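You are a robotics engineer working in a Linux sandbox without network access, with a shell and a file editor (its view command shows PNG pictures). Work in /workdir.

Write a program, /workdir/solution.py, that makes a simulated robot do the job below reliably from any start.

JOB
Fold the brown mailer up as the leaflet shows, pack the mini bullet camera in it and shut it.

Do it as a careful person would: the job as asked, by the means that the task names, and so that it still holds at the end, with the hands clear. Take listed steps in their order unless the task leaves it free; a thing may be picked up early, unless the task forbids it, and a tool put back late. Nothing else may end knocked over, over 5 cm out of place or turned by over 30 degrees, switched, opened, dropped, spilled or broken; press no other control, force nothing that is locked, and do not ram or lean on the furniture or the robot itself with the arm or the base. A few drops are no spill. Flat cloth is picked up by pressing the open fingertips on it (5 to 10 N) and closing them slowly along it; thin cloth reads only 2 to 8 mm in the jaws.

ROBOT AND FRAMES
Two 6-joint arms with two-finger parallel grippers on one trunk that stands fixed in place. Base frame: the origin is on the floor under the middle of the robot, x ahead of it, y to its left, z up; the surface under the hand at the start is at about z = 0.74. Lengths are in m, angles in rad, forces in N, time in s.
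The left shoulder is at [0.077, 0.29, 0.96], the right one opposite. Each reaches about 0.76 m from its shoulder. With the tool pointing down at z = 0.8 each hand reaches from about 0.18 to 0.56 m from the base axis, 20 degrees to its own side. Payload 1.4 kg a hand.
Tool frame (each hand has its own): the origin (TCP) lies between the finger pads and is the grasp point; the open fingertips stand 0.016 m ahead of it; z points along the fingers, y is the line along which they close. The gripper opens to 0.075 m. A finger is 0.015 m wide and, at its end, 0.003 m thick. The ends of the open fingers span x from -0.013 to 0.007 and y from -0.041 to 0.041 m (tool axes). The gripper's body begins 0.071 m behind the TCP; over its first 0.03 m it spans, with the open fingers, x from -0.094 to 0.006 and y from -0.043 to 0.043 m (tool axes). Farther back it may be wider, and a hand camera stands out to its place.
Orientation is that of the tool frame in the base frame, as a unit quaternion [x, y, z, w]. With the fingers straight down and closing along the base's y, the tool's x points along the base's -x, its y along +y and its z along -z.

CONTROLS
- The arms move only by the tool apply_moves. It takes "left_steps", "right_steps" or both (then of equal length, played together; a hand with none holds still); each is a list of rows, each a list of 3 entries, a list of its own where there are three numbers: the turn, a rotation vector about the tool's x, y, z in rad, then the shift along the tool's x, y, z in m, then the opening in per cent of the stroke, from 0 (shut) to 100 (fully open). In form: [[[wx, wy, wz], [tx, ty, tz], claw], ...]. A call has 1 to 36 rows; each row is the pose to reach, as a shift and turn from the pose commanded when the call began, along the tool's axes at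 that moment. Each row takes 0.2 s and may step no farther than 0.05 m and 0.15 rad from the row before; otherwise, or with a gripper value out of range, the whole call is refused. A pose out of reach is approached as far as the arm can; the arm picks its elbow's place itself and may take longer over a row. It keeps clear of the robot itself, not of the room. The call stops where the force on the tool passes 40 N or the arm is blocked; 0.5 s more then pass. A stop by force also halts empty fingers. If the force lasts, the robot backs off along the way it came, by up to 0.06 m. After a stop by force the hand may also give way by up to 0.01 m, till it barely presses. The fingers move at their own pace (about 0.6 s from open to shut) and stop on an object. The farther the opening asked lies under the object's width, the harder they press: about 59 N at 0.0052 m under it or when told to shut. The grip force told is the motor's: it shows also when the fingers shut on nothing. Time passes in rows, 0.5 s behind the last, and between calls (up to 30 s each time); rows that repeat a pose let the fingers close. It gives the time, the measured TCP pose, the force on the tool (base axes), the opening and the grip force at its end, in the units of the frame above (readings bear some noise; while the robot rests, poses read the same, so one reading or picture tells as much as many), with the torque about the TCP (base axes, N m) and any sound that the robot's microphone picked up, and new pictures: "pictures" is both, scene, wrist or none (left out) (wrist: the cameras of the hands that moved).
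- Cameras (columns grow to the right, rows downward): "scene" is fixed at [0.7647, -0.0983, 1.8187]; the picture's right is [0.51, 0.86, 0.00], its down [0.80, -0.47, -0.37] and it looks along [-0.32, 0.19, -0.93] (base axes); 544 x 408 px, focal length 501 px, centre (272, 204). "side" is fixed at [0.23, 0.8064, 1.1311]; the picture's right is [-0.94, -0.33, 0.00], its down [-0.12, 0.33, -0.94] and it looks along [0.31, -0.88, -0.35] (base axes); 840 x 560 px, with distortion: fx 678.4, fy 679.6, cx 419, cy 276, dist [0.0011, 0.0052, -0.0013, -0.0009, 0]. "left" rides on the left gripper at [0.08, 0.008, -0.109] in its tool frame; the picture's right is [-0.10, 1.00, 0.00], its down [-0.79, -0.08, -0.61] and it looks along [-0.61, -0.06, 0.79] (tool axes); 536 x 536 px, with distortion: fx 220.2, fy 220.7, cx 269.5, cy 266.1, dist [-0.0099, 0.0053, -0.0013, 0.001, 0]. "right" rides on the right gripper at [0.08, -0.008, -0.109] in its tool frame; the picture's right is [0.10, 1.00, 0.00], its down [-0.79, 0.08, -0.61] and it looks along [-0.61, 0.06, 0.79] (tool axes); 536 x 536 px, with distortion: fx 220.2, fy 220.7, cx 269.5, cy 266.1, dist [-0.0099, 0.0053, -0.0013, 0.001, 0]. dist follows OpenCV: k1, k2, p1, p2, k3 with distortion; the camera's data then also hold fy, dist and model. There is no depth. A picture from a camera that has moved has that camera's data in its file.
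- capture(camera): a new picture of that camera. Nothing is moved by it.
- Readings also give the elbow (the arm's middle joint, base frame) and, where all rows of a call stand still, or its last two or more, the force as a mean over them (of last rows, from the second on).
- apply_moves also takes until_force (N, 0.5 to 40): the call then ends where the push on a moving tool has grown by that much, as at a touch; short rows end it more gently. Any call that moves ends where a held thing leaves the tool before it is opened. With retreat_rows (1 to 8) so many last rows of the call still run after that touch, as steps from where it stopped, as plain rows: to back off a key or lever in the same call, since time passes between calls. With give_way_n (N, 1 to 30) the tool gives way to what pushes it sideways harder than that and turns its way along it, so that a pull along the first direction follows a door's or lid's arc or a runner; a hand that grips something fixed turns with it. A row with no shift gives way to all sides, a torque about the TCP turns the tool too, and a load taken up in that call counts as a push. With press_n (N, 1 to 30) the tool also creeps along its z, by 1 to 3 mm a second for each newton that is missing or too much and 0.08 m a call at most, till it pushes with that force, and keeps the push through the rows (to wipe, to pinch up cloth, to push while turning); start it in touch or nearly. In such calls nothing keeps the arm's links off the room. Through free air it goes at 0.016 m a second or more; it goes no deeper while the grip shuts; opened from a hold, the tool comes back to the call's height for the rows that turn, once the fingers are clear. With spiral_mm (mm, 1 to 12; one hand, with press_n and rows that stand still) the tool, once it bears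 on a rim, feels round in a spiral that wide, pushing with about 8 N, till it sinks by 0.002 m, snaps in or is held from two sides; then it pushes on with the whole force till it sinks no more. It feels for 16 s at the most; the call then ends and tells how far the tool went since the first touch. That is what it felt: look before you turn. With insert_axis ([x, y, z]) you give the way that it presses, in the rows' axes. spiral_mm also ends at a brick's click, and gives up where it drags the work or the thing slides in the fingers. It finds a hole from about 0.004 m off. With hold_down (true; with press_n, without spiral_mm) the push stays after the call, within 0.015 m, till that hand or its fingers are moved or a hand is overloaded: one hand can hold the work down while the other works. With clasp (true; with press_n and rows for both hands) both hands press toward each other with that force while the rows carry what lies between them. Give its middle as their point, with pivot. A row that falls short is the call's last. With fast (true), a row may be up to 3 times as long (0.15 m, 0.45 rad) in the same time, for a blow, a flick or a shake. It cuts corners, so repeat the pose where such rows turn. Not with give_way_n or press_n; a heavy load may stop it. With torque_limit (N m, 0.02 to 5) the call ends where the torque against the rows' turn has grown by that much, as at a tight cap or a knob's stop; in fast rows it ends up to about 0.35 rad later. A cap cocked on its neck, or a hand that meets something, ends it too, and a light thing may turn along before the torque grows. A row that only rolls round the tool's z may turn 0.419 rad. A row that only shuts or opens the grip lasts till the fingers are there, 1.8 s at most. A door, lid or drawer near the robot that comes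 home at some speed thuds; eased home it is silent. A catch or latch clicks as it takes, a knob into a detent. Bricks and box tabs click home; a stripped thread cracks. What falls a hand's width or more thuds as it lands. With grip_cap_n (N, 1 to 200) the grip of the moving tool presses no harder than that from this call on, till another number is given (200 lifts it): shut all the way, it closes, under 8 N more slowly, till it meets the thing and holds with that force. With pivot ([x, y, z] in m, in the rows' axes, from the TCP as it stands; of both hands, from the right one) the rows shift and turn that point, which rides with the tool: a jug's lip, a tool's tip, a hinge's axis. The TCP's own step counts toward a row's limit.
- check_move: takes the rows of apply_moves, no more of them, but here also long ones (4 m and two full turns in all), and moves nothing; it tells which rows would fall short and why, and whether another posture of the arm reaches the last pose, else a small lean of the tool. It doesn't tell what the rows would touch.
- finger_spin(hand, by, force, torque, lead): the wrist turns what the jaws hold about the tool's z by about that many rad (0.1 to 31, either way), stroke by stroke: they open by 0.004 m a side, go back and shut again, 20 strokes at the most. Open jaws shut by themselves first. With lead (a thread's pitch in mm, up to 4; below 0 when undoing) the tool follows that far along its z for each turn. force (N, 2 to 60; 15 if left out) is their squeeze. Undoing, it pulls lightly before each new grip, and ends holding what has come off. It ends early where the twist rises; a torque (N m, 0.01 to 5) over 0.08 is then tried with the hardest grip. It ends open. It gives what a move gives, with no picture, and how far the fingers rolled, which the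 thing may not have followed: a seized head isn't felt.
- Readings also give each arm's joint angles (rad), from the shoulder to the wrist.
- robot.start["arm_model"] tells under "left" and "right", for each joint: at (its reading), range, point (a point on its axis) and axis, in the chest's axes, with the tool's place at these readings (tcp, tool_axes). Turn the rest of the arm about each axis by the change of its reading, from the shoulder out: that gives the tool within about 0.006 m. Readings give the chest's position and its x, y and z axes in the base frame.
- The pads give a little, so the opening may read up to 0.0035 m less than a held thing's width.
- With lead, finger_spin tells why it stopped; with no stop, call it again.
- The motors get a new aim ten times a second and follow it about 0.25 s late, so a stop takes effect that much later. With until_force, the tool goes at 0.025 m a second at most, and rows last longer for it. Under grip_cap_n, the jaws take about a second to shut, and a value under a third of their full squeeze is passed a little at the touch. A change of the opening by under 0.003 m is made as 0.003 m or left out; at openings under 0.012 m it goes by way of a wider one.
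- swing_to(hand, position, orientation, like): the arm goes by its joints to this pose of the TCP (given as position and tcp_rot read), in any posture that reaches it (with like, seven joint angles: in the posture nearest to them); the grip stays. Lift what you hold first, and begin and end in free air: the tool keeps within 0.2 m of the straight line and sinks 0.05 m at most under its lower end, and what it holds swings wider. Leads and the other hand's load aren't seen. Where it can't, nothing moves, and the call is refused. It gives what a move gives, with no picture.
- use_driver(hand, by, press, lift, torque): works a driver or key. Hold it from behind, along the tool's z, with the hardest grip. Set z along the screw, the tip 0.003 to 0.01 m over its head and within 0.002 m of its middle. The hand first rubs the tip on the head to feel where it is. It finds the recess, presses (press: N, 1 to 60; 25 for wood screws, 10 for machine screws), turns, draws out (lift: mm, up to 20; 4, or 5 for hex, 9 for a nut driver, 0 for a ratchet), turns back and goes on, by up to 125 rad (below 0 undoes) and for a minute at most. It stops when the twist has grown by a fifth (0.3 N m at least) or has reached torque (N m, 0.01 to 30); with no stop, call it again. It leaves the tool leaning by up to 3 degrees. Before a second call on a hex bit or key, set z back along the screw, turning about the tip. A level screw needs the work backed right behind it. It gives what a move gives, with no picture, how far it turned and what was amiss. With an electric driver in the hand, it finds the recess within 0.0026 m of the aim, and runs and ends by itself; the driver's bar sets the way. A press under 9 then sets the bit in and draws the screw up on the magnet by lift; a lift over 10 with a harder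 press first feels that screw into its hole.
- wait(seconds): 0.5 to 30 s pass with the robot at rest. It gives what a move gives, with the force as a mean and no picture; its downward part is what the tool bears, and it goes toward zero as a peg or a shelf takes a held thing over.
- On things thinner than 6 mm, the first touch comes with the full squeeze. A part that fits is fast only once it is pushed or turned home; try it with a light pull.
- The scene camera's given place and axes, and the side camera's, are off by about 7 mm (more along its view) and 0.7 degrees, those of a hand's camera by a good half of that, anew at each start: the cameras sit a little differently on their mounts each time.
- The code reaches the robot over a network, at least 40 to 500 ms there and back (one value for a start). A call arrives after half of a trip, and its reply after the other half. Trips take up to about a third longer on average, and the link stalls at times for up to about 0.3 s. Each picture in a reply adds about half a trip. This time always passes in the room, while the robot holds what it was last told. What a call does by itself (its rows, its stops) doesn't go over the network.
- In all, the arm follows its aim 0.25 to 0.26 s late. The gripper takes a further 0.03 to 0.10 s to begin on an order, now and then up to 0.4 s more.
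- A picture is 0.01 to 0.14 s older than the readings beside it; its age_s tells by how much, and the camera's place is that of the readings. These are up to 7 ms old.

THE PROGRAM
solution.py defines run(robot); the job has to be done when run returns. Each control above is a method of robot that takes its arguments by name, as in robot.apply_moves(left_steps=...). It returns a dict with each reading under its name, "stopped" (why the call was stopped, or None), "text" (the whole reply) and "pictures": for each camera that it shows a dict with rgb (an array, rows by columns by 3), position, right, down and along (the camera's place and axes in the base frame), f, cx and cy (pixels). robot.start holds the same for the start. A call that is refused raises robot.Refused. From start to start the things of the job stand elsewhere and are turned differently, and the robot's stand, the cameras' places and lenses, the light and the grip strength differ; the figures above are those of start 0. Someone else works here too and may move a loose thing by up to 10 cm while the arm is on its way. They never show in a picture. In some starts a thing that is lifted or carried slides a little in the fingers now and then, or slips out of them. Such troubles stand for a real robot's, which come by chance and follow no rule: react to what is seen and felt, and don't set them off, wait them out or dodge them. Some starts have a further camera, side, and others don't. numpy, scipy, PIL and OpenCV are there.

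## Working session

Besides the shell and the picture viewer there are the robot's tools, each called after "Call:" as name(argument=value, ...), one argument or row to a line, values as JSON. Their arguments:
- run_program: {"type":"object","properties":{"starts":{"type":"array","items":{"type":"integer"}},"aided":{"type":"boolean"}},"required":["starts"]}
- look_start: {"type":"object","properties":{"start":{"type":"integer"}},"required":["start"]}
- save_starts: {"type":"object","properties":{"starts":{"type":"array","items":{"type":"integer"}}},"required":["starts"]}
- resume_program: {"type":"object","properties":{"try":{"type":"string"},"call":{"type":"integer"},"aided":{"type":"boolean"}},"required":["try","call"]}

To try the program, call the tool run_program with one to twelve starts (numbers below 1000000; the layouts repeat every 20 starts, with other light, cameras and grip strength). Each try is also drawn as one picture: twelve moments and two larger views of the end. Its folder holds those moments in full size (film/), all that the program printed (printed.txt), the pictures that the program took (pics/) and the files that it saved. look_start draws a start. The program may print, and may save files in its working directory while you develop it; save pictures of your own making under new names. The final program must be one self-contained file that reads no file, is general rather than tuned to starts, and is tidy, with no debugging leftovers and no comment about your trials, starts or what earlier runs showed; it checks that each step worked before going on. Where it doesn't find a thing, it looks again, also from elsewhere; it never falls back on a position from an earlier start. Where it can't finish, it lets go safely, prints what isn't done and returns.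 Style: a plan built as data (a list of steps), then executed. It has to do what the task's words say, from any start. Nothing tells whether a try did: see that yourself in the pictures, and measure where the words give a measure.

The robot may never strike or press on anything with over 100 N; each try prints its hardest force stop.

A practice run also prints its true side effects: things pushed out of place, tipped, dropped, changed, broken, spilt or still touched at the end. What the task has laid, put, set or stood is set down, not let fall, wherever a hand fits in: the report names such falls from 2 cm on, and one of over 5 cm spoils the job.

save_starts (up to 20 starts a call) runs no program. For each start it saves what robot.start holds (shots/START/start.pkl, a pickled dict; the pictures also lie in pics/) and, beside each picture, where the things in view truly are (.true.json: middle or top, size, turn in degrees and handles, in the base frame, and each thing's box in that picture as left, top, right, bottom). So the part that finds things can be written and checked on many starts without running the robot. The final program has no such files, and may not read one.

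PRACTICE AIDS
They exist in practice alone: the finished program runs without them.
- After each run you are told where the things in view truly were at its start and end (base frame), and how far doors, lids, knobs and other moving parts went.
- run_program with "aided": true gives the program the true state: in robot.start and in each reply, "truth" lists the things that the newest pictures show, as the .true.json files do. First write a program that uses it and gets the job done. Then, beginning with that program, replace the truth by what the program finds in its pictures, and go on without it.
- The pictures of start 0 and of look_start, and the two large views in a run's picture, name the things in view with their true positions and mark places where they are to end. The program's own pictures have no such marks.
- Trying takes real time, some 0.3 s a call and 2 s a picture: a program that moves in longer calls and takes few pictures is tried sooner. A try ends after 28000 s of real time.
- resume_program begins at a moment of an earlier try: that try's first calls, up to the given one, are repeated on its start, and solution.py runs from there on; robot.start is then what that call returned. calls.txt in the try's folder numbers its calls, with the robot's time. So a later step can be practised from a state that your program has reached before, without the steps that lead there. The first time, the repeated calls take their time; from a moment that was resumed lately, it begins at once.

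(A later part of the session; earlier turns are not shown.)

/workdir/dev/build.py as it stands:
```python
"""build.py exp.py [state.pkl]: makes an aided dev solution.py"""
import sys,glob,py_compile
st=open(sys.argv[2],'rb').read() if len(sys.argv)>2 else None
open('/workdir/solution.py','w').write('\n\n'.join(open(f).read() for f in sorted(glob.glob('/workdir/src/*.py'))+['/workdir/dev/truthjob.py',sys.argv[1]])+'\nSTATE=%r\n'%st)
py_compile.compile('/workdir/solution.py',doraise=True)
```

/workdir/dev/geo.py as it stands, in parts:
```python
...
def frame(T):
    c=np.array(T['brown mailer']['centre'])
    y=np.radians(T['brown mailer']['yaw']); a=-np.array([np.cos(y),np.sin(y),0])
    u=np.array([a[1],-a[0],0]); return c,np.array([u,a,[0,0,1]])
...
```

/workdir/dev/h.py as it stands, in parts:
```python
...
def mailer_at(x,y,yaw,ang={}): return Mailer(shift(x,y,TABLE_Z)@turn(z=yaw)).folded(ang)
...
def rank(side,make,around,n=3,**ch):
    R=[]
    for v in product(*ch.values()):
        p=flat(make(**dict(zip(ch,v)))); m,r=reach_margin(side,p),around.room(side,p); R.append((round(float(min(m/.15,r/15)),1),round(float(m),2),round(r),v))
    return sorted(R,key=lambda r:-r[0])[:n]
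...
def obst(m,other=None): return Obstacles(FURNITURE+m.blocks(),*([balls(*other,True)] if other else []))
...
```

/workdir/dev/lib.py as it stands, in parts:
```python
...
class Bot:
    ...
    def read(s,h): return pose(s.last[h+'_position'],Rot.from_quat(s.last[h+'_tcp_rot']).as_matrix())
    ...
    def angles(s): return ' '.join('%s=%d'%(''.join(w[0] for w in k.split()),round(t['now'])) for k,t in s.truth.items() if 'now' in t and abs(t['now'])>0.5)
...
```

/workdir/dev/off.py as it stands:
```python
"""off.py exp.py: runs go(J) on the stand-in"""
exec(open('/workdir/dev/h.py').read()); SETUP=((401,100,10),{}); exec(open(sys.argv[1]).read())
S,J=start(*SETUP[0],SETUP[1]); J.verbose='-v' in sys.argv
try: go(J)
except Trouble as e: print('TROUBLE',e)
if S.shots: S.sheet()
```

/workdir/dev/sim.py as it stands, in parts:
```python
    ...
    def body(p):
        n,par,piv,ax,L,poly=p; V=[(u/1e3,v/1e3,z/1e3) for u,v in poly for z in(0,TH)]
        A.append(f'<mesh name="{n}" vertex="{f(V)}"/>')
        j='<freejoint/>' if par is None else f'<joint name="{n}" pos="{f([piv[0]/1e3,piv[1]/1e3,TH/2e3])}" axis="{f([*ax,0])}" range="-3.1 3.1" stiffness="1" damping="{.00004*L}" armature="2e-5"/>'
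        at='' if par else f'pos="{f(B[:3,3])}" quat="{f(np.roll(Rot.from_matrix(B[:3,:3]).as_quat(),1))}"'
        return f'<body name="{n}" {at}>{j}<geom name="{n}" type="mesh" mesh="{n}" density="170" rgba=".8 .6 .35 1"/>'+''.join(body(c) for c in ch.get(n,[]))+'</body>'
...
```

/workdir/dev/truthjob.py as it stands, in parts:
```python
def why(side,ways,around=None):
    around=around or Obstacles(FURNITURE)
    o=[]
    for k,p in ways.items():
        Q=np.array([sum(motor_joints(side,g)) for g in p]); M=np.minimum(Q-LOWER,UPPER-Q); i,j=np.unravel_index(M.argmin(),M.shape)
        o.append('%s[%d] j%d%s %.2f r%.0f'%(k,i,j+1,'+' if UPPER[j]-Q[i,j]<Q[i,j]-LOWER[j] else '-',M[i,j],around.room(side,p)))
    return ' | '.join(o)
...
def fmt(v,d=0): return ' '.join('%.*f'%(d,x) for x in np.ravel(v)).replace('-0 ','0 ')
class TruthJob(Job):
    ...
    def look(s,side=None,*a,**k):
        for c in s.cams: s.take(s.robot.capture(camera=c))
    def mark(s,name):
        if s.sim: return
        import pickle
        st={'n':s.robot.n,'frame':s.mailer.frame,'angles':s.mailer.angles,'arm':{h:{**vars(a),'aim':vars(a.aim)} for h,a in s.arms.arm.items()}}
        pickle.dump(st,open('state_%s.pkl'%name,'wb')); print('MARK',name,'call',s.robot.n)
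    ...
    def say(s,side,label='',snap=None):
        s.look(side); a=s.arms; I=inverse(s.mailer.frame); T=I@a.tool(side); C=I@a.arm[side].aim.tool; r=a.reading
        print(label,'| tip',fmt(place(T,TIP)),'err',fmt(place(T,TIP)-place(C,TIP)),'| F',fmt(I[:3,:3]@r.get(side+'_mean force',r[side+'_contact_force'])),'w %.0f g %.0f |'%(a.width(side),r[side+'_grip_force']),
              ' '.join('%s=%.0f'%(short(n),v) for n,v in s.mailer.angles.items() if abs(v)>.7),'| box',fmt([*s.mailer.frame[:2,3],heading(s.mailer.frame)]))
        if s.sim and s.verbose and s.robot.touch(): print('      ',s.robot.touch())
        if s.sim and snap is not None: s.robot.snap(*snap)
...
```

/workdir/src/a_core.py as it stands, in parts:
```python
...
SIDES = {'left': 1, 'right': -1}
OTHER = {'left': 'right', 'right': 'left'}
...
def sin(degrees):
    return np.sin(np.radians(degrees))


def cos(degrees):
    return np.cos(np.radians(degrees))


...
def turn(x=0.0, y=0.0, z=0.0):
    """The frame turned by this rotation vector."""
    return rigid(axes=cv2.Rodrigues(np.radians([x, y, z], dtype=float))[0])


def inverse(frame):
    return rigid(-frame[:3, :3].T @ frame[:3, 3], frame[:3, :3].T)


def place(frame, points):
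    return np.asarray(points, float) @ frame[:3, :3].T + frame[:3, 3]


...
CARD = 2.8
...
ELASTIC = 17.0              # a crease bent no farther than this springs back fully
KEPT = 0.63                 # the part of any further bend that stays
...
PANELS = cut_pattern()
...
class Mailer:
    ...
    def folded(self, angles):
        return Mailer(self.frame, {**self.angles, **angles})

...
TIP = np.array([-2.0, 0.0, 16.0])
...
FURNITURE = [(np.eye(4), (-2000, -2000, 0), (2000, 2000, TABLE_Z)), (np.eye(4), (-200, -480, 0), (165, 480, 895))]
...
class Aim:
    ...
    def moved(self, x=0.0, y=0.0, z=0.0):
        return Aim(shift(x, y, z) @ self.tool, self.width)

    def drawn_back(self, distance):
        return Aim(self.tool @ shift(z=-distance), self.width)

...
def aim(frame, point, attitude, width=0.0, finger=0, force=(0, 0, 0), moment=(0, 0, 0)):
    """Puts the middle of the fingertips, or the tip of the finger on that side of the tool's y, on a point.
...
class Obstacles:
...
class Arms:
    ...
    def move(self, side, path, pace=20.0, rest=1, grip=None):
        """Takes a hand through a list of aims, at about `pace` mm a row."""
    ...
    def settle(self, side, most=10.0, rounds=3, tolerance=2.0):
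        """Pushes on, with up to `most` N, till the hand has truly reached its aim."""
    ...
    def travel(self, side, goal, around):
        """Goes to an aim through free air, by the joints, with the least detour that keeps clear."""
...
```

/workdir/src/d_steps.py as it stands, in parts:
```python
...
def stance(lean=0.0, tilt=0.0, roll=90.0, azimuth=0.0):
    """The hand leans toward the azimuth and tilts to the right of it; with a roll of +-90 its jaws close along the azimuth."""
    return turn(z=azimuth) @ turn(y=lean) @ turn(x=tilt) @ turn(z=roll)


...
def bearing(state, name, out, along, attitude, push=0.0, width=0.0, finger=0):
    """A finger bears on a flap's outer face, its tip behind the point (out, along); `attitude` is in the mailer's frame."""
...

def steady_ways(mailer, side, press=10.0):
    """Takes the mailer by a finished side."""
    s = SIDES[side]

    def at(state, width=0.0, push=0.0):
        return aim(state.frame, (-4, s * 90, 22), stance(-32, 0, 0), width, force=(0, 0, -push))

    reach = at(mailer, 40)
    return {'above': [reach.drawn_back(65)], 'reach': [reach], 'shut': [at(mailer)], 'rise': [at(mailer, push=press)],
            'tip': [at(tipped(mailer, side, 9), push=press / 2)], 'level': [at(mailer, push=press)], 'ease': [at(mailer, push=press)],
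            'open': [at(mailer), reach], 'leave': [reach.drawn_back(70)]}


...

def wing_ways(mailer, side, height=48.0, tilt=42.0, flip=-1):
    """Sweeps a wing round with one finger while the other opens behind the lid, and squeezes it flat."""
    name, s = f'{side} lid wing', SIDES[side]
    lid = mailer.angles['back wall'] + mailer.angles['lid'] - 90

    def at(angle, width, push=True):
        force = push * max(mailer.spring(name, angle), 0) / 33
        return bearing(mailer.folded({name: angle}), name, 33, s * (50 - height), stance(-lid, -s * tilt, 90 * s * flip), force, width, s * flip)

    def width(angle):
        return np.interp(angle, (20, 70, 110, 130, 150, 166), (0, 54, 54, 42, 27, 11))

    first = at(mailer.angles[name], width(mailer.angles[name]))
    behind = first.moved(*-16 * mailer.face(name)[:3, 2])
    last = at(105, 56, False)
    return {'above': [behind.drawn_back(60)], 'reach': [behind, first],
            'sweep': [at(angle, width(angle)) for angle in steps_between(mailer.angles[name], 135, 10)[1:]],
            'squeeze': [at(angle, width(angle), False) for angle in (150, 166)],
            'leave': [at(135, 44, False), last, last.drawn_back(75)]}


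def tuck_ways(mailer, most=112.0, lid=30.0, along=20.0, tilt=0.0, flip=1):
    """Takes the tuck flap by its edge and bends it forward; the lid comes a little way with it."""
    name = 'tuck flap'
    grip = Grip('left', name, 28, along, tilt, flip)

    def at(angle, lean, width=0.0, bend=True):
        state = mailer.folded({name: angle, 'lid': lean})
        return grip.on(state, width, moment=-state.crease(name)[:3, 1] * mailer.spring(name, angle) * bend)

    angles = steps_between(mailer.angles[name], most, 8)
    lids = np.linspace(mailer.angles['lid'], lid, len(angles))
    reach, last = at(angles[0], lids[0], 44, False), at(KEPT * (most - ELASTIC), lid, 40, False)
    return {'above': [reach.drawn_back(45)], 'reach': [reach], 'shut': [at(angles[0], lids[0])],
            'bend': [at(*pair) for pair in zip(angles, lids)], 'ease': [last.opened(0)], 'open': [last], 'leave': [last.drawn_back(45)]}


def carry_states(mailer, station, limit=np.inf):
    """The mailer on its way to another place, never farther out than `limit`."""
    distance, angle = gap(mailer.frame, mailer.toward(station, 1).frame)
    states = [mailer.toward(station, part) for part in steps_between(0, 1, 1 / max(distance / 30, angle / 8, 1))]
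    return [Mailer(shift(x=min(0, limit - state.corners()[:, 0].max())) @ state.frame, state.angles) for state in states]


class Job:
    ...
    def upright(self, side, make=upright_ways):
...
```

```bash
cd /workdir; python3 - <<'E'
s=open('src/d_steps.py').read()
s=s.replace("def wing_ways(mailer, side, height=48.0, tilt=42.0, flip=-1):","def wing_ways(mailer, side, height=44.0, tilt=60.0, flip=-1):")
s=s.replace("def tuck_ways(mailer, most=112.0, lid=30.0, along=20.0, tilt=0.0, flip=1):","def tuck_ways(mailer, most=110.0, lid=-30.0, along=40.0, tilt=-50.0, flip=1):").replace("bends it forward; the lid comes a little way with it.","bends it forward while the lid is drawn back.")
s=s.replace("last = at(angles[0], lids[0], 44, False), at(KEPT * (most - ELASTIC), lid, 40, False)","last = at(angles[0], lids[0], 44, False), at(KEPT * (most - ELASTIC), lid / 4, 40, False)")
s=s.replace('''def carry_states(''','''CLOSE = [  # the lid's angle; the tuck flap's, once the near finger bends it; how far behind the ridge the far finger bears; lean
    (0, 0, 22, 5), (12, 0, 20, 5), (24, 0, 17, 5), (36, 0, 15, 4), (45, 0, 15, 2), (46, 70, 18, 0), (48, 85, 23, -6), (50, 100, 28, -13),
    (53, 112, 31, -20), (57, 118, 31, -26), (63, 116, 28, -28), (69, 112, 26, -28), (71, 0, 26, -8), (80, 0, 26, -6), (90, 0, 26, -5)]


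def close_ways(mailer, flip=-1, along=0.0, press=8.0):
    """The far finger brings the lid down; the near one bends the tuck flap so that it dips in behind the front wall."""
    def at(lid, tuck, behind, lean):
        state = mailer.folded({'lid': lid + 90 - mailer.angles['back wall'], 'tuck flap': tuck})
        face = state.face('lid')
        point = place(inverse(mailer.frame) @ face, (PANELS['lid'].length - behind, along, -CARD / 2))
        attitude, width = stance(lean, 0, 90 * flip), 72.0
        if tuck:
            flap = inverse(state.face('tuck flap')) @ mailer.frame
            width = (place(flap, point)[2] + CARD / 2) / (flap @ turn(y=lean))[2, 0]
        return aim(mailer.frame, point, attitude, width, -flip, (face[:3, 2] * 2) @ mailer.frame[:3, :3])

    start = mailer.angles['back wall'] + mailer.angles['lid'] - 90
    path = [at(start, *CLOSE[0][1:])] + [at(*key) for key in CLOSE if key[0] > start + 5]
    behind = path[0].moved(*10 * mailer.frame[:3, 0])
    return {'above': [behind.moved(z=70)], 'reach': [behind], 'sweep': path[:-10], 'tuck': path[-10:-3], 'lower': path[-3:],
            'press': [replace(path[-1], force=np.array([0, 0, -press]))], 'leave': [path[-1].moved(z=50)]}


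def carry_states(''')
open('src/d_steps.py','w').write(s)
E
cat > /tmp/t.py <<'E'
exec(open('/workdir/dev/h.py').read())
m=mailer_at(420,10,-5,{**BOX,'tuck flap':58,'lid':-5})
for side in SIDES:
  for flip in(1,-1): print(side,flip,why(side,close_ways(m,flip)))
w=close_ways(m); 
for g,k in zip(w['sweep']+w['tuck']+w['lower'],CLOSE):
    T=inverse(m.frame)@g.tool; st=m.folded({'lid':k[0],'tuck flap':k[1] or 58}); tips=[TIP+(0,f*g.width/2,0) for f in(1,-1)]
    print(k,round(g.width),fmt(place(T,tips)[:,[0,2]]),'on tuck',fmt(place(inverse(st.face('tuck flap'))@g.tool,tips[1])[[0,2]]),'edge',fmt(place(inverse(m.frame)@st.face('tuck flap'),(51,0,-1.4))[[0,2]]))
E
python3 /tmp/t.py
cat > dev/x15.py <<'E'
BOX={'front wall':88,'back wall':90,**{f'{h} {n}':90 for h in SIDES for n in('front ear','back ear','outer wall','wall top','inner wall')}}
SETUP=((421,12,-10),BOX)
def release(J,side):
    A=J.arms; A.move(side,J.held['open']+J.held['leave']); A.travel(side,J.held['leave'][0].moved(0,SIDES[side]*130,40)); J.look()
def tuck(J):
    A=J.arms; side='left'; w=tuck_ways(J.mailer); print(why(side,w))
    A.travel(side,*w['above']); A.move(side,w['reach'],pace=12); A.move(side,w['shut'],pace=100,rest=3,grip=200); J.say(side,'shut')
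    A.move(side,w['bend']); J.say(side,'bent',(90,10,(50,0,120),.5)); A.move(side,w['ease']); A.move(side,w['open'],rest=2); A.move(side,w['leave']); J.say(side,'free')
def wing(J,side):
    A=J.arms; w=wing_ways(J.mailer,side); print(why(side,w))
    A.travel(side,*w['above']); A.move(side,w['reach'],pace=12); A.move(side,w['sweep'][:5],pace=12); J.say(side,'half'); A.move(side,w['sweep'][5:],pace=12); J.say(side,'round',(180-60*SIDES[side],40,(50,0,120),.4))
    A.move(side,w['squeeze'],pace=12,rest=2,grip=200); J.say(side,'squeezed'); A.move(side,w['leave']); J.say(side,'free')
def close(J,side='left',flip=-1):
    A=J.arms; w=close_ways(J.mailer,flip); print(why(side,w)); view=(90,5,(0,0,90),.35)
    A.travel(side,*w['above']); A.move(side,w['reach'],pace=12)
    for k,p in(('sweep',w['sweep']),('tuck',w['tuck'][:3]),('tuck',w['tuck'][3:5]),('in',w['tuck'][5:]),('lower',w['lower'][:1]),('lower',w['lower'][1:]),('press',w['press']),('leave',w['leave'])):
        A.move(side,p,pace=10); J.say(side,k,view)
def go(J):
    J.look(); A=J.arms
    J.upright('right',steady_ways); tuck(J); J.mark('tuck'); wing(J,'left'); A.travel('left',A.arm['left'].aim.moved(-60,60,40)); release(J,'right'); J.mark('wing1')
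    J.upright('left',steady_ways); wing(J,'right'); A.travel('right',A.arm['right'].aim.moved(-60,-60,40)); release(J,'left'); J.mark('wings')
    close(J)
E
python3 dev/off.py dev/x15.py 2>&1 | cut -c1-250 | sed -E 's/ (l|r)(fe|be|ow|wt|iw)=[0-9]+//g'
```

```text
left 1 above[0] j4+ -0.36 r184 | reach[0] j4+ -0.03 r195 | sweep[4] j6+ -0.06 r180 | tuck[6] j6+ -0.13 r123 | lower[0] j6+ -0.12 r132 | press[0] j6+ -0.12 r132 | leave[0] j6+ -0.12 r144
left -1 above[0] j4+ -0.32 r168 | reach[0] j4+ -0.20 r149 | sweep[1] j4+ -0.26 r148 | tuck[0] j4+ 0.27 r116 | lower[0] j4+ 0.66 r125 | press[0] j4+ 0.70 r125 | leave[0] j4+ 0.53 r137
right 1 above[0] j4+ -0.30 r166 | reach[0] j4+ -0.19 r147 | sweep[1] j4+ -0.23 r143 | tuck[0] j4+ 0.16 r123 | lower[0] j4+ 0.55 r132 | press[0] j4+ 0.60 r132 | leave[0] j4+ 0.42 r144
right -1 above[0] j4+ -0.35 r182 | reach[0] j6+ -0.17 r195 | sweep[4] j6+ -0.30 r173 | tuck[6] j6+ -0.39 r116 | lower[0] j6+ -0.37 r125 | press[0] j6+ -0.37 r125 | leave[0] j6+ -0.37 r137
(0, 0, 22, 5) 72 63 142 -9 148 on tuck 45 47 edge 11 192
(12, 0, 20, 5) 72 38 142 -34 149 on tuck 58 35 edge -15 180
(24, 0, 17, 5) 72 20 140 -52 146 on tuck 62 17 edge -39 163
(36, 0, 15, 4) 72 2 133 -69 138 on tuck 62 2 edge -58 142
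(45, 0, 15, 2) 72 -8 124 -80 126 on tuck 60 -7 edge -70 123
(46, 70, 18, 0) 41 -7 121 -48 121 on tuck 29 -1 edge -68 111
(48, 85, 23, -6) 40 -6 115 -46 111 on tuck 29 -1 edge -62 96
(50, 100, 28, -13) 40 -4 110 -43 101 on tuck 31 -1 edge -53 83
(53, 112, 31, -20) 37 -4 105 -39 92 on tuck 32 -1 edge -44 73
(57, 118, 31, -26) 34 -7 101 -38 86 on tuck 31 -1 edge -40 66
(63, 116, 28, -28) 31 -14 95 -41 81 on tuck 26 -1 edge -41 56
(69, 112, 26, -28) 29 -19 89 -45 75 on tuck 22 -1 edge -44 46
(71, 0, 26, -8) 72 -20 86 -91 76 on tuck 47 -16 edge -85 62
(80, 0, 26, -6) 72 -23 74 -95 67 on tuck 39 -27 edge -84 41
(90, 0, 26, -5) 72 -25 61 -96 55 on tuck 28 -36 edge -79 17
above[0] j3+ 0.99 r34 | reach[0] j3+ 1.02 r65 | shut[0] j3+ 1.02 r65 | rise[0] j3+ 0.99 r65 | tip[0] j3+ 0.85 r64 | level[0] j3+ 0.99 r65 | ease[0] j3+ 0.99 r65 | open[0] j3+ 1.02 r65 | leave[0] j3+ 1.00 r32
shut | tip -4 -90 22 err 0 0 -0 | F -4 -4 2 w 9 g 59 | fw=88 bw=90 | box 421 12 -10
upright | tip -4 -90 22 err 1 0 -0 | F -4 -4 12 w 9 g 59 | fw=88 bw=90 | box 421 12 -10
above[0] j4+ 0.24 r210 | reach[0] j6+ 0.44 r181 | shut[0] j6+ 0.44 r181 | bend[14] j4- 0.36 r104 | ease[0] j6+ 0.45 r145 | open[0] j6+ 0.45 r145 | leave[0] j6+ 0.54 r163
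shut | tip 53 35 193 err 0 -3 1 | F 7 1 -0 w -1 g 50 | fw=89 bw=90 | box 422 13 -10
bent | tip 68 33 163 err -2 -4 8 | F -6 0 5 w 2 g 43 | fw=88 bw=88 l=-12 tf=97 | box 430 14 -10
free | tip 24 66 199 err 0 0 -0 | F 6 -1 -2 w 40 g 0 | fw=88 bw=89 tf=48 | box 423 20 -9
above[0] j4+ -0.11 r99 | reach[0] j4+ 0.28 r69 | sweep[1] j4+ 0.33 r69 | squeeze[0] j5- 0.49 r70 | leave[2] j4+ 0.13 r70
   !! HIT right wristmotor/tuck flap
half | tip 56 111 104 err 2 3 1 | F 12 8 0 w 30 g 0 | fw=89 bw=91 l=3 tf=51 llw=23 | box 421 19 -8
   !! HIT right wristmotor/tuck flap
round | tip 55 65 108 err 7 -1 5 | F 9 5 0 w 38 g 0 | fw=89 bw=88 l=-3 tf=49 llw=130 | box 423 17 -10
squeezed | tip 53 60 105 err 2 5 2 | F 4 4 1 w 11 g 2 | fw=89 bw=89 tf=49 llw=162 | box 423 16 -10
free | tip 50 149 141 err 0 2 -0 | F -12 -5 -1 w 56 g 0 | fw=88 bw=89 tf=49 llw=91 | box 423 16 -10
above[0] j3+ 0.88 r66 | reach[0] j3+ 0.96 r65 | shut[0] j3+ 0.96 r65 | rise[0] j3+ 0.93 r65 | tip[0] j3+ 0.88 r64 | level[0] j3+ 0.93 r65 | ease[0] j3+ 0.93 r65 | open[0] j3+ 0.96 r65 | leave[0] j3+ 0.87 r64
   !! HIT left body/left lid wing
   !! HIT left body/left lid wing
shut | tip 3 90 29 err 8 -1 7 | F -6 2 5 w 9 g 59 | fw=88 bw=88 tf=49 llw=90 | box 424 13 -10
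upright | tip 2 90 28 err 8 -2 6 | F -6 2 14 w 9 g 59 | fw=88 bw=88 tf=49 llw=90 | box 424 13 -10
above[0] j5- 0.51 r99 | reach[0] j5- 0.55 r69 | sweep[2] j5- 0.53 r69 | squeeze[0] j5- 0.64 r70 | leave[2] j5- 0.53 r70
   !! HIT left body/left lid wing
   !! HIT left body/left lid wing
   !! HIT left body/left lid wing
half | tip 57 -107 105 err 2 1 1 | F -5 -4 2 w 30 g 0 | fw=88 bw=88 l=-1 tf=49 llw=92 rlw=53 | box 423 14 -11
   !! HIT left body/left lid wing
round | tip 57 -60 108 err 10 1 5 | F -6 -5 2 w 38 g 0 | fw=88 bw=88 l=-2 tf=49 llw=91 rlw=132 | box 426 12 -9
   !! HIT left body/left lid wing
squeezed | tip 68 -61 108 err 16 -10 4 | F -5 -8 4 w 11 g 3 | fw=89 bw=88 l=-1 tf=49 llw=92 rlw=175 | box 425 14 -10
   !! HIT left body/left lid wing
free | tip 52 -143 142 err 0 0 1 | F -1 2 -3 w 56 g 0 | fw=88 bw=88 l=-2 tf=49 llw=89 rlw=101 | box 426 13 -10
   !! HIT left body/left lid wing
   !! HIT left body/left lid wing
above[0] j4+ -0.33 r168 | reach[0] j4+ -0.21 r149 | sweep[1] j4+ -0.27 r149 | tuck[0] j4+ 0.27 r120 | lower[0] j4+ 0.68 r129 | press[0] j4+ 0.72 r129 | leave[0] j4+ 0.55 r140
TROUBLE the left arm cannot reach
```

```bash
cd /workdir; python3 - <<'E'
s=open('src/d_steps.py').read()
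s=s.replace("def close_ways(mailer, flip=-1, along=0.0, press=8.0):","def close_ways(mailer, flip=-1, along=25.0, tilt=-40.0, press=8.0):")
s=s.replace("attitude, width = stance(lean, 0, 90 * flip), 72.0","attitude, width = stance(lean, np.interp(lid, (10, 53), (tilt, 0)), 90 * flip), 72.0")
s=s.replace("'above': [behind.moved(z=70)], 'reach': [behind], 'sweep': path[:-10]","'above': [behind.drawn_back(85)], 'reach': [behind], 'sweep': path[:-10]")
s=s.replace("(0, 0, 22, 5), (12, 0, 20, 5), (24, 0, 17, 5), (36, 0, 15, 4), (45, 0, 15, 2), (46, 70, 18, 0), (48, 85, 23, -6), (50, 100, 28, -13),\n    (53, 112, 31, -20), (57, 118, 31, -26), (63, 116, 28, -28), (69, 112, 26, -28), (71, 0, 26, -8)","(0, 0, 22, -3), (12, 0, 20, 0), (24, 0, 17, 3), (36, 0, 15, 4), (45, 0, 15, 2), (46, 70, 19, 0), (48, 85, 25, -6), (50, 100, 30, -13),\n    (53, 112, 33, -20), (57, 118, 33, -26), (63, 116, 33, -28), (69, 110, 32, -28), (71, 0, 28, -8)")
s=s.replace("def steady_ways(mailer, side, press=10.0):","def steady_ways(mailer, side, press=10.0, u=-4.0, lean=-32.0, z=22.0):").replace("(-4, s * 90, 22), stance(-32, 0, 0)","(u, s * 90, z), stance(lean, 0, 0)")
open('src/d_steps.py','w').write(s)
E
cat > /tmp/t.py <<'E'
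exec(open('/workdir/dev/h.py').read())
for x in(420,390):
  m=mailer_at(x,10,-5,{**BOX,'tuck flap':58,'lid':-5,'left lid wing':92,'right lid wing':92})
  for side,flip in(('left',-1),('right',1)): print(x,side,rank(side,partial(close_ways,m,flip),Obstacles(FURNITURE),3,along=(SIDES[side]*25,),tilt=[-SIDES[side]*t for t in(20,30,40,50)]))
  for side in SIDES:
    def mk(**k): w=steady_ways(m,side,**k); w.pop('tip'); return w
    print(x,side,rank(side,mk,obst(m),5,u=(-15,-25),lean=(-40,-48,-55),z=(22,30)))
E
python3 /tmp/t.py
```

```text
420 left [(2.9, 0.44, 120, (25, -50)), (2.7, 0.41, 120, (25, -40)), (2.3, 0.35, 120, (25, -30))]
420 right [(2.9, 0.44, 123, (-25, 50)), (2.7, 0.4, 123, (-25, 40)), (2.4, 0.36, 123, (-25, 30))]
420 left [(1.2, 0.66, 18, (-15, -40, 22)), (1.2, 0.67, 18, (-15, -40, 30)), (1.0, 0.63, 16, (-25, -40, 22)), (1.0, 0.64, 16, (-25, -40, 30)), (0.9, 0.5, 14, (-15, -48, 22))]
420 right [(0.7, 0.79, 10, (-15, -40, 22)), (0.7, 0.8, 10, (-15, -40, 30)), (-0.0, 0.77, 0, (-25, -40, 22)), (-0.0, 0.78, 0, (-25, -40, 30)), (-0.1, 0.67, -2, (-15, -48, 22))]
390 left [(3.3, 0.5, 90, (25, -50)), (3.1, 0.47, 90, (25, -40)), (2.9, 0.43, 90, (25, -30))]
390 right [(3.4, 0.51, 93, (-25, 50)), (3.1, 0.47, 93, (-25, 40)), (2.9, 0.43, 93, (-25, 30))]
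390 left [(-0.3, 0.58, -4, (-15, -40, 22)), (-0.3, 0.59, -4, (-15, -40, 30)), (-1.0, 0.55, -14, (-25, -40, 22)), (-1.0, 0.56, -14, (-25, -40, 30)), (-1.1, 0.43, -16, (-15, -48, 22))]
390 right [(-1.3, 0.72, -20, (-15, -40, 22)), (-1.3, 0.73, -20, (-15, -40, 30)), (-1.5, 0.62, -23, (-15, -48, 22)), (-1.5, 0.63, -23, (-15, -48, 30)), (-1.5, 0.54, -23, (-15, -55, 22))]
```

```bash
cd /workdir; python3 - <<'E'
s=open('src/d_steps.py').read()
s=s.replace("press=10.0, u=-4.0, lean=-32.0, z=22.0):","press=10.0, u=-18.0, lean=-43.0, z=26.0):")
s=s.replace("return {'above': [reach.drawn_back(65)], 'reach': [reach], 'shut': [at(mailer)]","above = reach.drawn_back(30).moved(z=35)\n    return {'above': [above], 'reach': [reach], 'shut': [at(mailer)]").replace("'open': [at(mailer), reach], 'leave': [reach.drawn_back(70)]}","'open': [at(mailer), reach], 'leave': [above]}")
open('src/d_steps.py','w').write(s)
E
python3 dev/off.py dev/x15.py 2>&1 | cut -c1-250 | sed -E 's/ (l|r)(fe|be|ow|wt|iw)=[0-9]+//g' | grep -v '^above'
```

```text
shut | tip -14 -90 28 err 3 2 2 | F -2 -2 4 w 9 g 59 | fw=88 bw=90 | box 420 15 -10
upright | tip -14 -90 28 err 3 2 2 | F -2 -2 14 w 9 g 59 | fw=88 bw=90 | box 420 15 -10
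shut | tip 53 37 192 err -1 -3 0 | F 6 1 -0 w 0 g 54 | fw=88 bw=90 | box 420 15 -10
bent | tip 71 36 161 err -4 -4 6 | F -6 1 5 w 2 g 59 | fw=88 bw=88 l=-19 tf=103 | box 423 14 -10
free | tip 25 71 199 err 0 0 -0 | F 6 -1 -2 w 40 g 0 | fw=88 bw=89 l=-2 tf=53 | box 419 18 -10
TROUBLE the left arm cannot reach
```

View /workdir/dev/m.png

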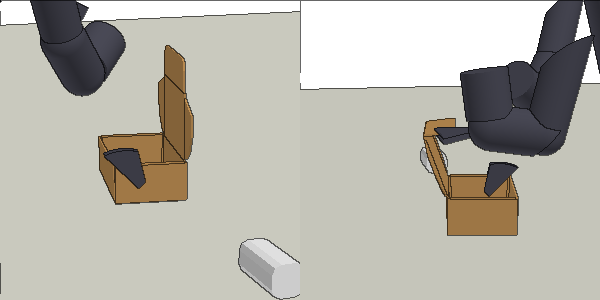

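```bash
cd /workdir; python3 - <<'E'
s=open('src/d_steps.py').read()
s=s.replace("return {'above': [behind.drawn_back(60)], 'reach': [behind, first],\n            'sweep': [at(angle, width","outward = s * 50 * mailer.frame[:3, 1]\n    return {'above': [behind.moved(*outward)], 'reach': [behind, first],\n            'sweep': [at(angle, width")
s=s.replace("last, last.drawn_back(75)]}","last, last.moved(*outward)]}")
open('src/d_steps.py','w').write(s)
E
python3 dev/off.py dev/x15.py 2>&1 | cut -c1-250 | sed -E 's/ (l|r)(fe|be|ow|wt|iw)=[0-9]+//g' | tail -n +8
```

```text
above[0] j4+ -0.07 r68 | reach[0] j4+ 0.20 r68 | sweep[1] j4+ 0.26 r69 | squeeze[0] j5- 0.49 r70 | leave[2] j4+ 0.25 r70
half | tip 57 110 104 err 2 2 1 | F 13 7 -0 w 30 g 0 | fw=88 bw=91 l=7 tf=53 llw=17 | box 418 18 -9
round | tip 71 59 112 err 17 -2 8 | F 11 4 0 w 38 g 0 | fw=88 bw=91 l=5 tf=53 llw=5 | box 417 17 -9
squeezed | tip 61 51 108 err 5 0 4 | F 6 3 0 w 11 g 0 | fw=88 bw=91 l=2 tf=53 llw=5 | box 417 17 -9
free | tip 66 127 105 err 6 1 2 | F -10 -5 0 w 56 g 0 | fw=88 bw=91 l=6 tf=53 llw=15 | box 415 19 -8
above[0] j3+ 0.65 r50 | reach[0] j3+ 0.67 r40 | shut[0] j3+ 0.67 r40 | rise[0] j3+ 0.64 r40 | tip[0] j3+ 0.59 r39 | level[0] j3+ 0.64 r40 | ease[0] j3+ 0.64 r40 | open[0] j3+ 0.67 r40 | leave[0] j3+ 0.65 r50
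shut | tip -14 90 29 err 4 -2 3 | F -5 1 4 w 9 g 59 | fw=88 bw=88 l=-2 tf=53 llw=5 | box 415 15 -10
upright | tip -14 90 28 err 4 -2 2 | F -4 1 14 w 9 g 59 | fw=88 bw=88 l=-2 tf=53 llw=5 | box 414 15 -10
above[0] j5- 0.51 r68 | reach[0] j5- 0.55 r68 | sweep[2] j5- 0.52 r69 | squeeze[0] j5- 0.63 r70 | leave[2] j5- 0.54 r70
half | tip 57 -109 103 err 2 -2 -1 | F -4 -5 2 w 30 g 0 | fw=88 bw=91 l=7 tf=53 llw=5 rlw=18 | box 413 14 -11
round | tip 71 -59 113 err 19 3 10 | F -5 -4 2 w 38 g 0 | fw=88 bw=91 l=5 tf=53 llw=5 rlw=4 | box 414 15 -10
squeezed | tip 61 -50 106 err 7 0 2 | F -6 -3 1 w 11 g 0 | fw=89 bw=91 l=2 tf=53 llw=5 rlw=4 | box 414 15 -10
free | tip 67 -125 107 err 8 1 3 | F 7 2 -2 w 56 g 0 | fw=88 bw=91 l=7 tf=53 llw=5 rlw=15 | box 412 14 -11
above[0] j4+ 0.36 r227 | reach[0] j4+ 0.68 r162 | sweep[3] j4+ 0.39 r162 | tuck[0] j4+ 0.44 r114 | lower[0] j4+ 0.74 r121 | press[0] j4+ 0.78 r121 | leave[0] j4+ 0.61 r133
sweep | tip 20 24 120 err -11 4 -5 | F 1 0 3 w 72 g 0 | fw=88 bw=91 tf=53 llw=5 rlw=4 | box 345 26 1
   !! HIT left body/tuck flap
tuck | tip 65 25 105 err -7 5 1 | F 7 -3 4 w 43 g 2 | fw=88 bw=88 l=-2 tf=72 llw=5 rlw=4 | box 322 36 -10
   !! HIT left body/tuck flap
tuck | tip 85 27 106 err 8 6 14 | F 6 -1 6 w 42 g 58 | fw=88 bw=88 l=2 tf=87 llw=5 rlw=4 | box 319 33 -8
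   !! HIT left body/tuck flap
in | tip 89 27 105 err 21 5 27 | F 2 3 13 w 41 g 55 | fw=88 bw=88 l=17 tf=87 llw=5 rlw=4 | box 320 32 -8
   !! HIT left body/tuck flap
lower | tip 36 24 76 err -10 2 -4 | F -7 4 2 w 72 g 0 | fw=88 bw=89 l=3 tf=93 llw=5 rlw=4 | box 318 33 -8
   !! HIT left body/tuck flap
lower | tip 49 24 75 err 11 1 17 | F -4 3 11 w 72 g 0 | fw=88 bw=88 l=13 tf=96 llw=5 rlw=4 | box 318 32 -8
   !! HIT left body/tuck flap
press | tip 42 24 60 err 12 0 2 | F 2 -1 11 w 72 g 0 | fw=88 bw=88 l=53 tf=83 llw=2 rlw=2 | box 328 31 -8
   !! HIT left body/tuck flap
leave | tip 39 22 108 err -1 -1 0 | F -1 1 -3 w 72 g 0 | fw=88 bw=88 l=20 tf=54 llw=4 rlw=3 | box 318 33 -8
```

```bash
cd /workdir; python3 - <<'E'
s=open('src/d_steps.py').read()
a=s.index('CLOSE = ['); b=s.index('def carry_states(')
s=s[:a]+'''CLOSE = [  # the lid's and the tuck flap's angles; where the near finger bears on the flap; the hand's lean, tilt and opening
    (8, 72, 28, -4, 36, 44), (17, 82, 28, -2, 30, 44), (27, 82, 29, 0, 22, 44), (37, 80, 30, 0, 14, 44), (45, 84, 31, -4, 6, 42),
    (50, 100, 32, -13, 0, 40), (53, 112, 32, -20, 0, 37), (57, 118, 32, -26, 0, 35), (63, 116, 31, -28, 0, 35), (69, 110, 28, -28, 0, 36)]


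def close_ways(mailer, flip=-1, along=20.0, press=8.0):
    """The near finger presses the lid down by its tuck flap; the far one then bears on the lid while the flap dips in."""
    def at(name, lid, tuck, out, lean, tilt, width):
        state = mailer.folded({'lid': lid + 90 - mailer.angles['back wall'], 'tuck flap': tuck})
        point = place(inverse(mailer.frame) @ state.face(name), (out, along, -CARD / 2)) + (0, 0, 7 * sin(tilt))
        return aim(mailer.frame, point, stance(lean, -tilt, 90 * flip), width, flip if name == 'tuck flap' else -flip, (0, 0, -2))

    start = mailer.angles['back wall'] + mailer.angles['lid'] - 90
    first = at('tuck flap', start, mailer.angles['tuck flap'], 30, -6, 40, 44).moved()
    bending = [at('tuck flap', *key) for key in CLOSE if key[0] > start + 5]
    lowering = [at('lid', lid, 90, 76, lean, 0, 66) for lid, lean in ((71, -8), (80, -6), (90, -5))]
    return {'above': [first.moved(z=25)], 'reach': [first], 'sweep': bending, 'lower': lowering,
            'press': [replace(lowering[-1], force=np.array([0, 0, -press]))], 'leave': [lowering[-1].moved(z=50)]}


'''+s[b:]
s=s.replace("def wing_ways(mailer, side, height=44.0, tilt=60.0, flip=-1):","def wing_ways(mailer, side, height=47.0, tilt=58.0, flip=-1):")
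s=s.replace("        return bearing(mailer.folded({name: angle}), name, 33, s * (50 - height)","        giving = np.interp(angle - mailer.angles[name], (0, 15), (0, 12)) * max(cos(angle), 0) * push\n        state = mailer.folded({name: angle, 'lid': mailer.angles['lid'] + giving})\n        return bearing(state, name, np.interp(angle, (100, 150), (40, 33)), s * (50 - height)")
s=s.replace("np.interp(angle, (20, 70, 110, 130, 150, 166), (0, 54, 54, 42, 27, 11))","np.interp(angle, (20, 70, 110, 130, 150, 166), (0, 60, 60, 46, 28, 11))")
open('src/d_steps.py','w').write(s)
s=open('dev/x15.py').read()
s=s.replace("(('sweep',w['sweep']),('tuck',w['tuck'][:3]),('tuck',w['tuck'][3:5]),('in',w['tuck'][5:]),","(('sweep',w['sweep'][:2]),('sweep',w['sweep'][2:5]),('tuck',w['sweep'][5:8]),('in',w['sweep'][8:]),")
s=s.replace("    J.look(); A=J.arms\n","    if J.sim: J.robot.d.joint(J.robot.m.body('item').jntadr[0]).qpos[:3]=(.415,.012,.765)\n    J.look(); A=J.arms\n")
open('dev/x15.py','w').write(s)
E
python3 dev/off.py dev/x15.py 2>&1 | cut -c1-250 | sed -E 's/ (l|r)(fe|be|ow|wt|iw)=[0-9]+//g' | tail -n +8 | grep -v ^above
```

```text
TROUBLE the left arm cannot reach
```

```bash
cd /workdir; cat > /tmp/t.py <<'E'
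exec(open('/workdir/dev/h.py').read())
for yaw in(-10,0,8):
 m=mailer_at(418,12,yaw,{**BOX,'tuck flap':55})
 for side in SIDES:
  h=steady_ways(m,OTHER[side])['rise'][0]; O=obst(m,(OTHER[side],h)); O.blocks=[b for b,n in zip(O.blocks,['a','b']+list(PANELS)) if n!=side+' lid wing']
  for flip in(1,-1): print(yaw,side,rank(side,partial(wing_ways,m,side),O,2,height=(47,),tilt=(42,50,58,65),flip=(flip,)))
m=mailer_at(418,12,-10,{**BOX,'tuck flap':55})
print(why('left',wing_ways(m,'left')));print(why('left',wing_ways(m,'left',47,50,1)))
E
python3 /tmp/t.py
```

```text
-10 left [(1.5, 0.23, 27, (47, 42, 1)), (1.0, 0.15, 34, (47, 50, 1))]
-10 left [(0.6, 0.18, 9, (47, 50, -1)), (0.4, 0.07, 20, (47, 58, -1))]
-10 right [(-0.5, -0.08, 27, (47, 42, 1)), (-0.7, -0.11, 34, (47, 50, 1))]
-10 right [(1.6, 0.42, 25, (47, 65, -1)), (1.3, 0.55, 20, (47, 58, -1))]
0 left [(1.5, 0.22, 34, (47, 50, 1)), (1.4, 0.22, 27, (47, 42, 1))]
0 left [(1.6, 0.32, 25, (47, 65, -1)), (1.3, 0.42, 20, (47, 58, -1))]
0 right [(1.0, 0.14, 27, (47, 42, 1)), (0.9, 0.14, 34, (47, 50, 1))]
0 right [(1.6, 0.39, 25, (47, 65, -1)), (1.3, 0.52, 20, (47, 58, -1))]
8 left [(0.2, 0.04, 27, (47, 42, 1)), (0.1, 0.02, 34, (47, 50, 1))]
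8 left [(1.6, 0.4, 25, (47, 65, -1)), (1.3, 0.53, 20, (47, 58, -1))]
8 right [(2.2, 0.33, 34, (47, 50, 1)), (1.8, 0.32, 27, (47, 42, 1))]
8 right [(1.3, 0.27, 20, (47, 58, -1)), (1.1, 0.17, 25, (47, 65, -1))]
above[0] j4+ 0.07 r78 | reach[0] j4+ 0.31 r78 | sweep[0] j6- 0.36 r74 | squeeze[0] j5- 0.53 r78 | leave[2] j6- 0.33 r78
above[0] j4+ 0.15 r96 | reach[0] j4+ 0.35 r96 | sweep[0] j4+ 0.44 r92 | squeeze[1] j6+ 0.47 r96 | leave[2] j4+ 0.45 r96
```

```bash
cd /workdir; python3 - <<'E'
s=open('dev/x15.py').read()
s=s.replace("def tuck(J):","""def steady(J,side):
    J.upright(side,steady_ways); A=J.arms
    A.move(side,[steady_ways(m,side,4)['rise'][0] for m in carry_states(J.mailer,np.array((418,5,2.)))]); A.settle(side,6); J.look(); J.held=steady_ways(J.mailer,side); A.move(side,J.held['rise']); J.say(side,'carried')
def tuck(J):""").replace("J.upright('right',steady_ways);","steady(J,'right');").replace("J.upright('left',steady_ways);","steady(J,'left');")
open('dev/x15.py','w').write(s)
E
python3 dev/off.py dev/x15.py 2>&1 | cut -c1-250 | sed -E 's/ (l|r)(fe|be|ow|wt|iw)=[0-9]+//g' | tail -n +4 | grep -v ^above
```

```text
carried | tip -14 -90 28 err 3 0 2 | F 7 3 7 w 9 g 59 | fw=88 bw=90 | box 415 5 2
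shut | tip 54 38 191 err 0 -1 -1 | F 0 1 2 w -0 g 45 | fw=88 bw=90 | box 414 6 2
bent | tip 73 39 159 err -5 -4 4 | F -6 2 5 w 2 g 59 | fw=88 bw=88 l=-20 tf=104 | box 415 4 1
free | tip 32 71 199 err 0 0 -0 | F 6 -3 -3 w 40 g 0 | fw=88 bw=88 l=-5 tf=56 | box 407 7 3
half | tip 44 113 103 err -3 1 -1 | F -6 3 2 w 34 g 0 | fw=89 bw=91 l=5 tf=56 llw=39 | box 406 7 3
round | tip 60 62 110 err 8 0 3 | F -8 3 1 w 42 g 0 | fw=88 bw=88 l=-8 tf=56 llw=134 | box 408 6 2
squeezed | tip 57 57 107 err 2 4 1 | F -7 3 2 w 11 g 2 | fw=88 bw=88 l=-4 tf=56 llw=165 | box 408 6 2
free | tip 48 130 107 err 0 1 -0 | F -8 -2 1 w 56 g 0 | fw=88 bw=88 l=-4 tf=56 llw=93 | box 407 6 2
shut | tip -14 90 28 err 3 -1 2 | F -4 3 4 w 9 g 59 | fw=88 bw=88 l=-4 tf=56 llw=93 | box 405 4 2
upright | tip -14 90 28 err 3 -1 2 | F -3 3 14 w 9 g 59 | fw=88 bw=88 l=-4 tf=56 llw=93 | box 405 4 2
carried | tip -14 90 28 err 4 1 2 | F 0 4 13 w 9 g 59 | fw=88 bw=88 l=-4 tf=56 llw=93 | box 417 4 3
half | tip 43 -113 102 err -4 0 -2 | F -7 -2 1 w 34 g 0 | fw=88 bw=91 l=3 tf=56 llw=93 rlw=44 | box 415 3 2
round | tip 60 -62 109 err 8 0 2 | F -9 -2 1 w 42 g 0 | fw=88 bw=88 l=-8 tf=56 llw=93 rlw=136 | box 417 5 4
squeezed | tip 57 -56 108 err 2 -3 1 | F -8 -2 2 w 11 g 2 | fw=88 bw=88 l=-4 tf=55 llw=93 rlw=166 | box 417 5 4
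free | tip 48 -130 107 err 0 -1 -0 | F -9 3 0 w 56 g 0 | fw=88 bw=89 l=-4 tf=55 llw=93 rlw=94 | box 417 5 3
sweep | tip 19 19 162 err -1 -1 1 | F -7 5 1 w 44 g 0 | fw=88 bw=91 l=12 tf=85 llw=93 rlw=94 | box 413 5 3
sweep | tip -24 16 117 err -4 -3 0 | F 0 0 5 w 42 g 1 | fw=88 bw=91 l=43 tf=85 llw=93 rlw=94 | box 413 5 2
tuck | tip -23 16 100 err -3 -3 8 | F 1 -6 5 w 35 g 3 | fw=88 bw=91 l=52 tf=113 llw=93 rlw=94 | box 414 5 2
in | tip -21 15 96 err 7 -4 19 | F -2 0 11 w 36 g 4 | fw=88 bw=91 l=51 tf=120 llw=93 rlw=94 | box 415 5 3
lower | tip -26 14 97 err 18 -5 16 | F -5 5 6 w 67 g 6 | fw=88 bw=91 l=46 tf=90 llw=93 rlw=94 | box 410 4 2
lower | tip -24 14 96 err 25 -5 38 | F -5 2 16 w 67 g 11 | fw=88 bw=88 l=51 tf=89 llw=93 rlw=94 | box 410 4 2
press | tip -22 14 95 err 27 -5 37 | F -4 1 22 w 67 g 12 | fw=88 bw=88 l=54 tf=89 llw=93 rlw=94 | box 411 4 2
leave | tip -17 14 113 err 7 -1 5 | F 0 1 -2 w 66 g 2 | fw=88 bw=91 l=33 tf=84 llw=93 rlw=94 | box 385 7 2
```

```bash
cd /workdir; python3 dev/off.py dev/x15.py -v 2>&1 | sed -E 's/ (l|r)(fe|be|ow|wt|iw)=[0-9]+//g' | grep -A1 -E '^(tuck|in) ' | cut -c1-900
```

```text
tuck | tip -23 16 100 err -3 -3 8 | F 1 -6 5 w 35 g 3 | fw=88 bw=91 l=52 tf=113 llw=93 rlw=94 | box 414 5 2
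       f>i @14 84 3 F-0.2 -0.4 3.3; lfe>lwt @-33 90 58 F0 0 0.1; rfe>rwt @-33 -90 58 F0 0 0.1; l>lfA @-8 23 108 F0.5 -0.6 5.2; tf>lfB @-39 9 93 F-3 0.4 0.2; llw>i @12 82 45 F0.2 0.1 -3
in | tip -21 15 96 err 7 -4 19 | F -2 0 11 w 36 g 4 | fw=88 bw=91 l=51 tf=120 llw=93 rlw=94 | box 415 5 3
       f>i @8 38 3 F1.1 0.7 6.8; lfe>lwt @-33 90 58 F0.1 0 0.2; rfe>rwt @-33 -90 58 F0 0 0.1; l>lfA @-5 22 106 F1.2 0.3 8.9; tf>lfB @-36 8 87 F-2.8 0.1 -1.7; llw>i @11 82 45 F-0.6 -0.1 -5.4; liw>i @35 85 33 F-0.1 -0.3 0.1
```

```bash
cd /workdir; sed -i "s/    if J.sim: J.robot.d.joint.*/    if J.sim: J.robot.m.body('floor').mass+=.06/" dev/x15.py; python3 dev/off.py dev/x15.py 2>&1 | sed -E 's/ (l|r)(fe|be|ow|wt|iw)=[0-9]+//g' | tail -8 | cut -c1-300
```

```text
sweep | tip 19 18 162 err -1 -2 1 | F -7 5 0 w 44 g 0 | fw=88 bw=91 l=12 tf=86 llw=93 rlw=94 | box 416 3 3
sweep | tip -25 15 117 err -3 -4 0 | F 0 0 5 w 42 g 1 | fw=88 bw=91 l=44 tf=84 llw=93 rlw=94 | box 415 4 3
tuck | tip -43 16 88 err -7 1 -4 | F 3 -6 1 w 35 g 1 | fw=88 bw=91 l=65 tf=80 llw=93 rlw=94 | box 431 8 2
in | tip -49 15 73 err -5 1 -4 | F 0 0 4 w 36 g 1 | fw=88 bw=91 l=75 tf=67 llw=93 rlw=94 | box 432 9 2
lower | tip -58 15 79 err 2 0 -2 | F -5 6 1 w 66 g 0 | fw=88 bw=91 l=72 tf=56 llw=93 rlw=94 | box 428 10 4
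lower | tip -62 15 61 err 2 0 3 | F 0 -1 6 w 66 g 0 | fw=91 bw=91 l=86 tf=48 llw=93 rlw=94 | box 427 10 4
press | tip -63 14 60 err 1 0 2 | F -1 0 12 w 66 g 0 | fw=91 bw=91 l=87 tf=37 llw=93 rlw=94 | box 427 10 4
leave | tip -62 13 109 err 0 -1 1 | F -1 1 -3 w 66 g 0 | fw=88 bw=91 l=57 tf=44 llw=93 rlw=94 | box 426 10 4
```

```bash
cd /workdir; python3 - <<'E'
s=open('src/d_steps.py').read()
a=s.index('    (8, 72, 28'); b=s.index('\n\n\ndef close_ways')
s=s[:a]+'''    (4, 70, 30, -4, 36, 44), (8, 85, 30, -2, 30, 42), (12, 100, 31, 0, 24, 40), (17, 112, 32, 2, 18, 36), (24, 122, 33, 2, 12, 31),
    (32, 122, 33, -4, 6, 31), (40, 122, 33, -11, 0, 31), (48, 121, 33, -19, 0, 32), (56, 119, 32, -26, 0, 33), (63, 116, 31, -30, 0, 34),
    (69, 110, 28, -30, 0, 36)]'''+s[b:]
s=s.replace("for key in CLOSE if key[0] > start + 5]","for key in CLOSE]")
open('src/d_steps.py','w').write(s)
s=open('dev/x15.py').read()
s=s.replace("(('sweep',w['sweep'][:2]),('sweep',w['sweep'][2:5]),('tuck',w['sweep'][5:8]),('in',w['sweep'][8:]),","(('sweep',w['sweep'][:3]),('sweep',w['sweep'][3:5]),('tuck',w['sweep'][5:9]),('in',w['sweep'][9:]),")
open('dev/x15.py','w').write(s)
E
cat > dev/x16.py <<'E'
exec(open('/workdir/dev/x15.py').read())
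SETUP=((417,5,2),{**BOX,'tuck flap':55,'left lid wing':93,'right lid wing':93,'lid':-4})
def go(J):
    if J.sim:
        m=J.robot.m; m.body('floor').mass+=MASS
        for n in('A','B'): m.geom('left finger'+n).friction[0]=MU
    J.look(); close(J)
MASS=.06; MU=.55
CASES=[{'MASS':.06,'MU':.55},{'MASS':.03,'MU':.45},{'MASS':.15,'MU':.8}]; ERR=3
def result(J): return 'l=%.0f tf=%.0f '%(J.mailer.angles['lid'],J.mailer.angles['tuck flap'])+fmt(J.mailer.frame[:2,3])
E
python3 dev/off.py dev/x16.py 2>&1 | sed -E 's/ (l|r)(fe|be|ow|wt|iw|lw)=[0-9]+//g' | cut -c1-300; python3 dev/mc.py dev/x16.py 4
```

```text
above[0] j4+ 0.65 r237 | reach[0] j4+ 0.75 r212 | sweep[4] j4+ 0.39 r117 | lower[0] j4+ 0.66 r132 | press[0] j4+ 0.70 r132 | leave[0] j4+ 0.52 r144
sweep | tip 20 17 156 err -3 -3 2 | F -8 5 0 w 40 g 0 | fw=88 bw=91 l=11 tf=94 | box 417 5 2
sweep | tip 9 16 136 err 1 -4 6 | F -8 6 2 w 31 g 3 | fw=88 bw=91 l=20 tf=118 | box 416 5 2
tuck | tip -24 15 94 err -4 -4 1 | F 3 -6 2 w 33 g 3 | fw=88 bw=91 l=55 tf=119 | box 414 6 2
in | tip -35 16 76 err -4 -2 -2 | F 0 -1 5 w 36 g 1 | fw=88 bw=91 l=71 tf=102 | box 418 7 2
lower | tip -40 16 81 err 4 0 0 | F -5 6 2 w 66 g 0 | fw=88 bw=91 l=66 tf=103 | box 411 10 3
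lower | tip -49 16 55 err -3 1 -3 | F 0 -1 4 w 66 g 0 | fw=88 bw=91 l=92 tf=88 | box 409 10 3
press | tip -49 17 54 err -3 7 -4 | F -1 0 10 w 66 g 0 | fw=88 bw=91 l=92 tf=87 | box 407 16 4
leave | tip -46 8 109 err -1 -2 1 | F -1 1 -3 w 66 g 0 | fw=88 bw=91 l=87 tf=92 | box 407 16 4
{'MASS': 0.06, 'MU': 0.55} e=0 0 -0 | l=87 tf=92 407 16 
{'MASS': 0.06, 'MU': 0.55} e=0 3 -1 | l=87 tf=92 406 20 
{'MASS': 0.06, 'MU': 0.55} e=-1 -1 1 | l=57 tf=47 424 9 
{'MASS': 0.06, 'MU': 0.55} e=-2 -2 1 | l=58 tf=47 423 9 
{'MASS': 0.03, 'MU': 0.45} e=0 0 -0 | l=51 tf=65 393 10 
{'MASS': 0.03, 'MU': 0.45} e=0 3 -1 | l=52 tf=70 386 12 
{'MASS': 0.03, 'MU': 0.45} e=-1 -1 1 | l=87 tf=92 401 15 
{'MASS': 0.03, 'MU': 0.45} e=-2 -2 1 | l=58 tf=47 424 8 
{'MASS': 0.15, 'MU': 0.8} e=0 0 -0 | l=90 tf=90 413 13 
{'MASS': 0.15, 'MU': 0.8} e=0 3 -1 | l=89 tf=90 413 16 
{'MASS': 0.15, 'MU': 0.8} e=-1 -1 1 | l=55 tf=47 418 9 
{'MASS': 0.15, 'MU': 0.8} e=-2 -2 1 | l=56 tf=44 418 8 
```

```bash
cd /workdir; python3 - <<'E'
a=open('dev/x14.py').read(); b=open('dev/x15.py').read()
a=a.replace("def go(J):","def go1(J):"); b=b.replace("def go(J):","def go2(J):")
open('dev/x17.py','w').write(a+b+"\ndef go(J): go1(J); go2(J)\n")
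E
python3 dev/build.py dev/x17.py runs/050_start0/state_both.pkl
```

```text
(no output)
```

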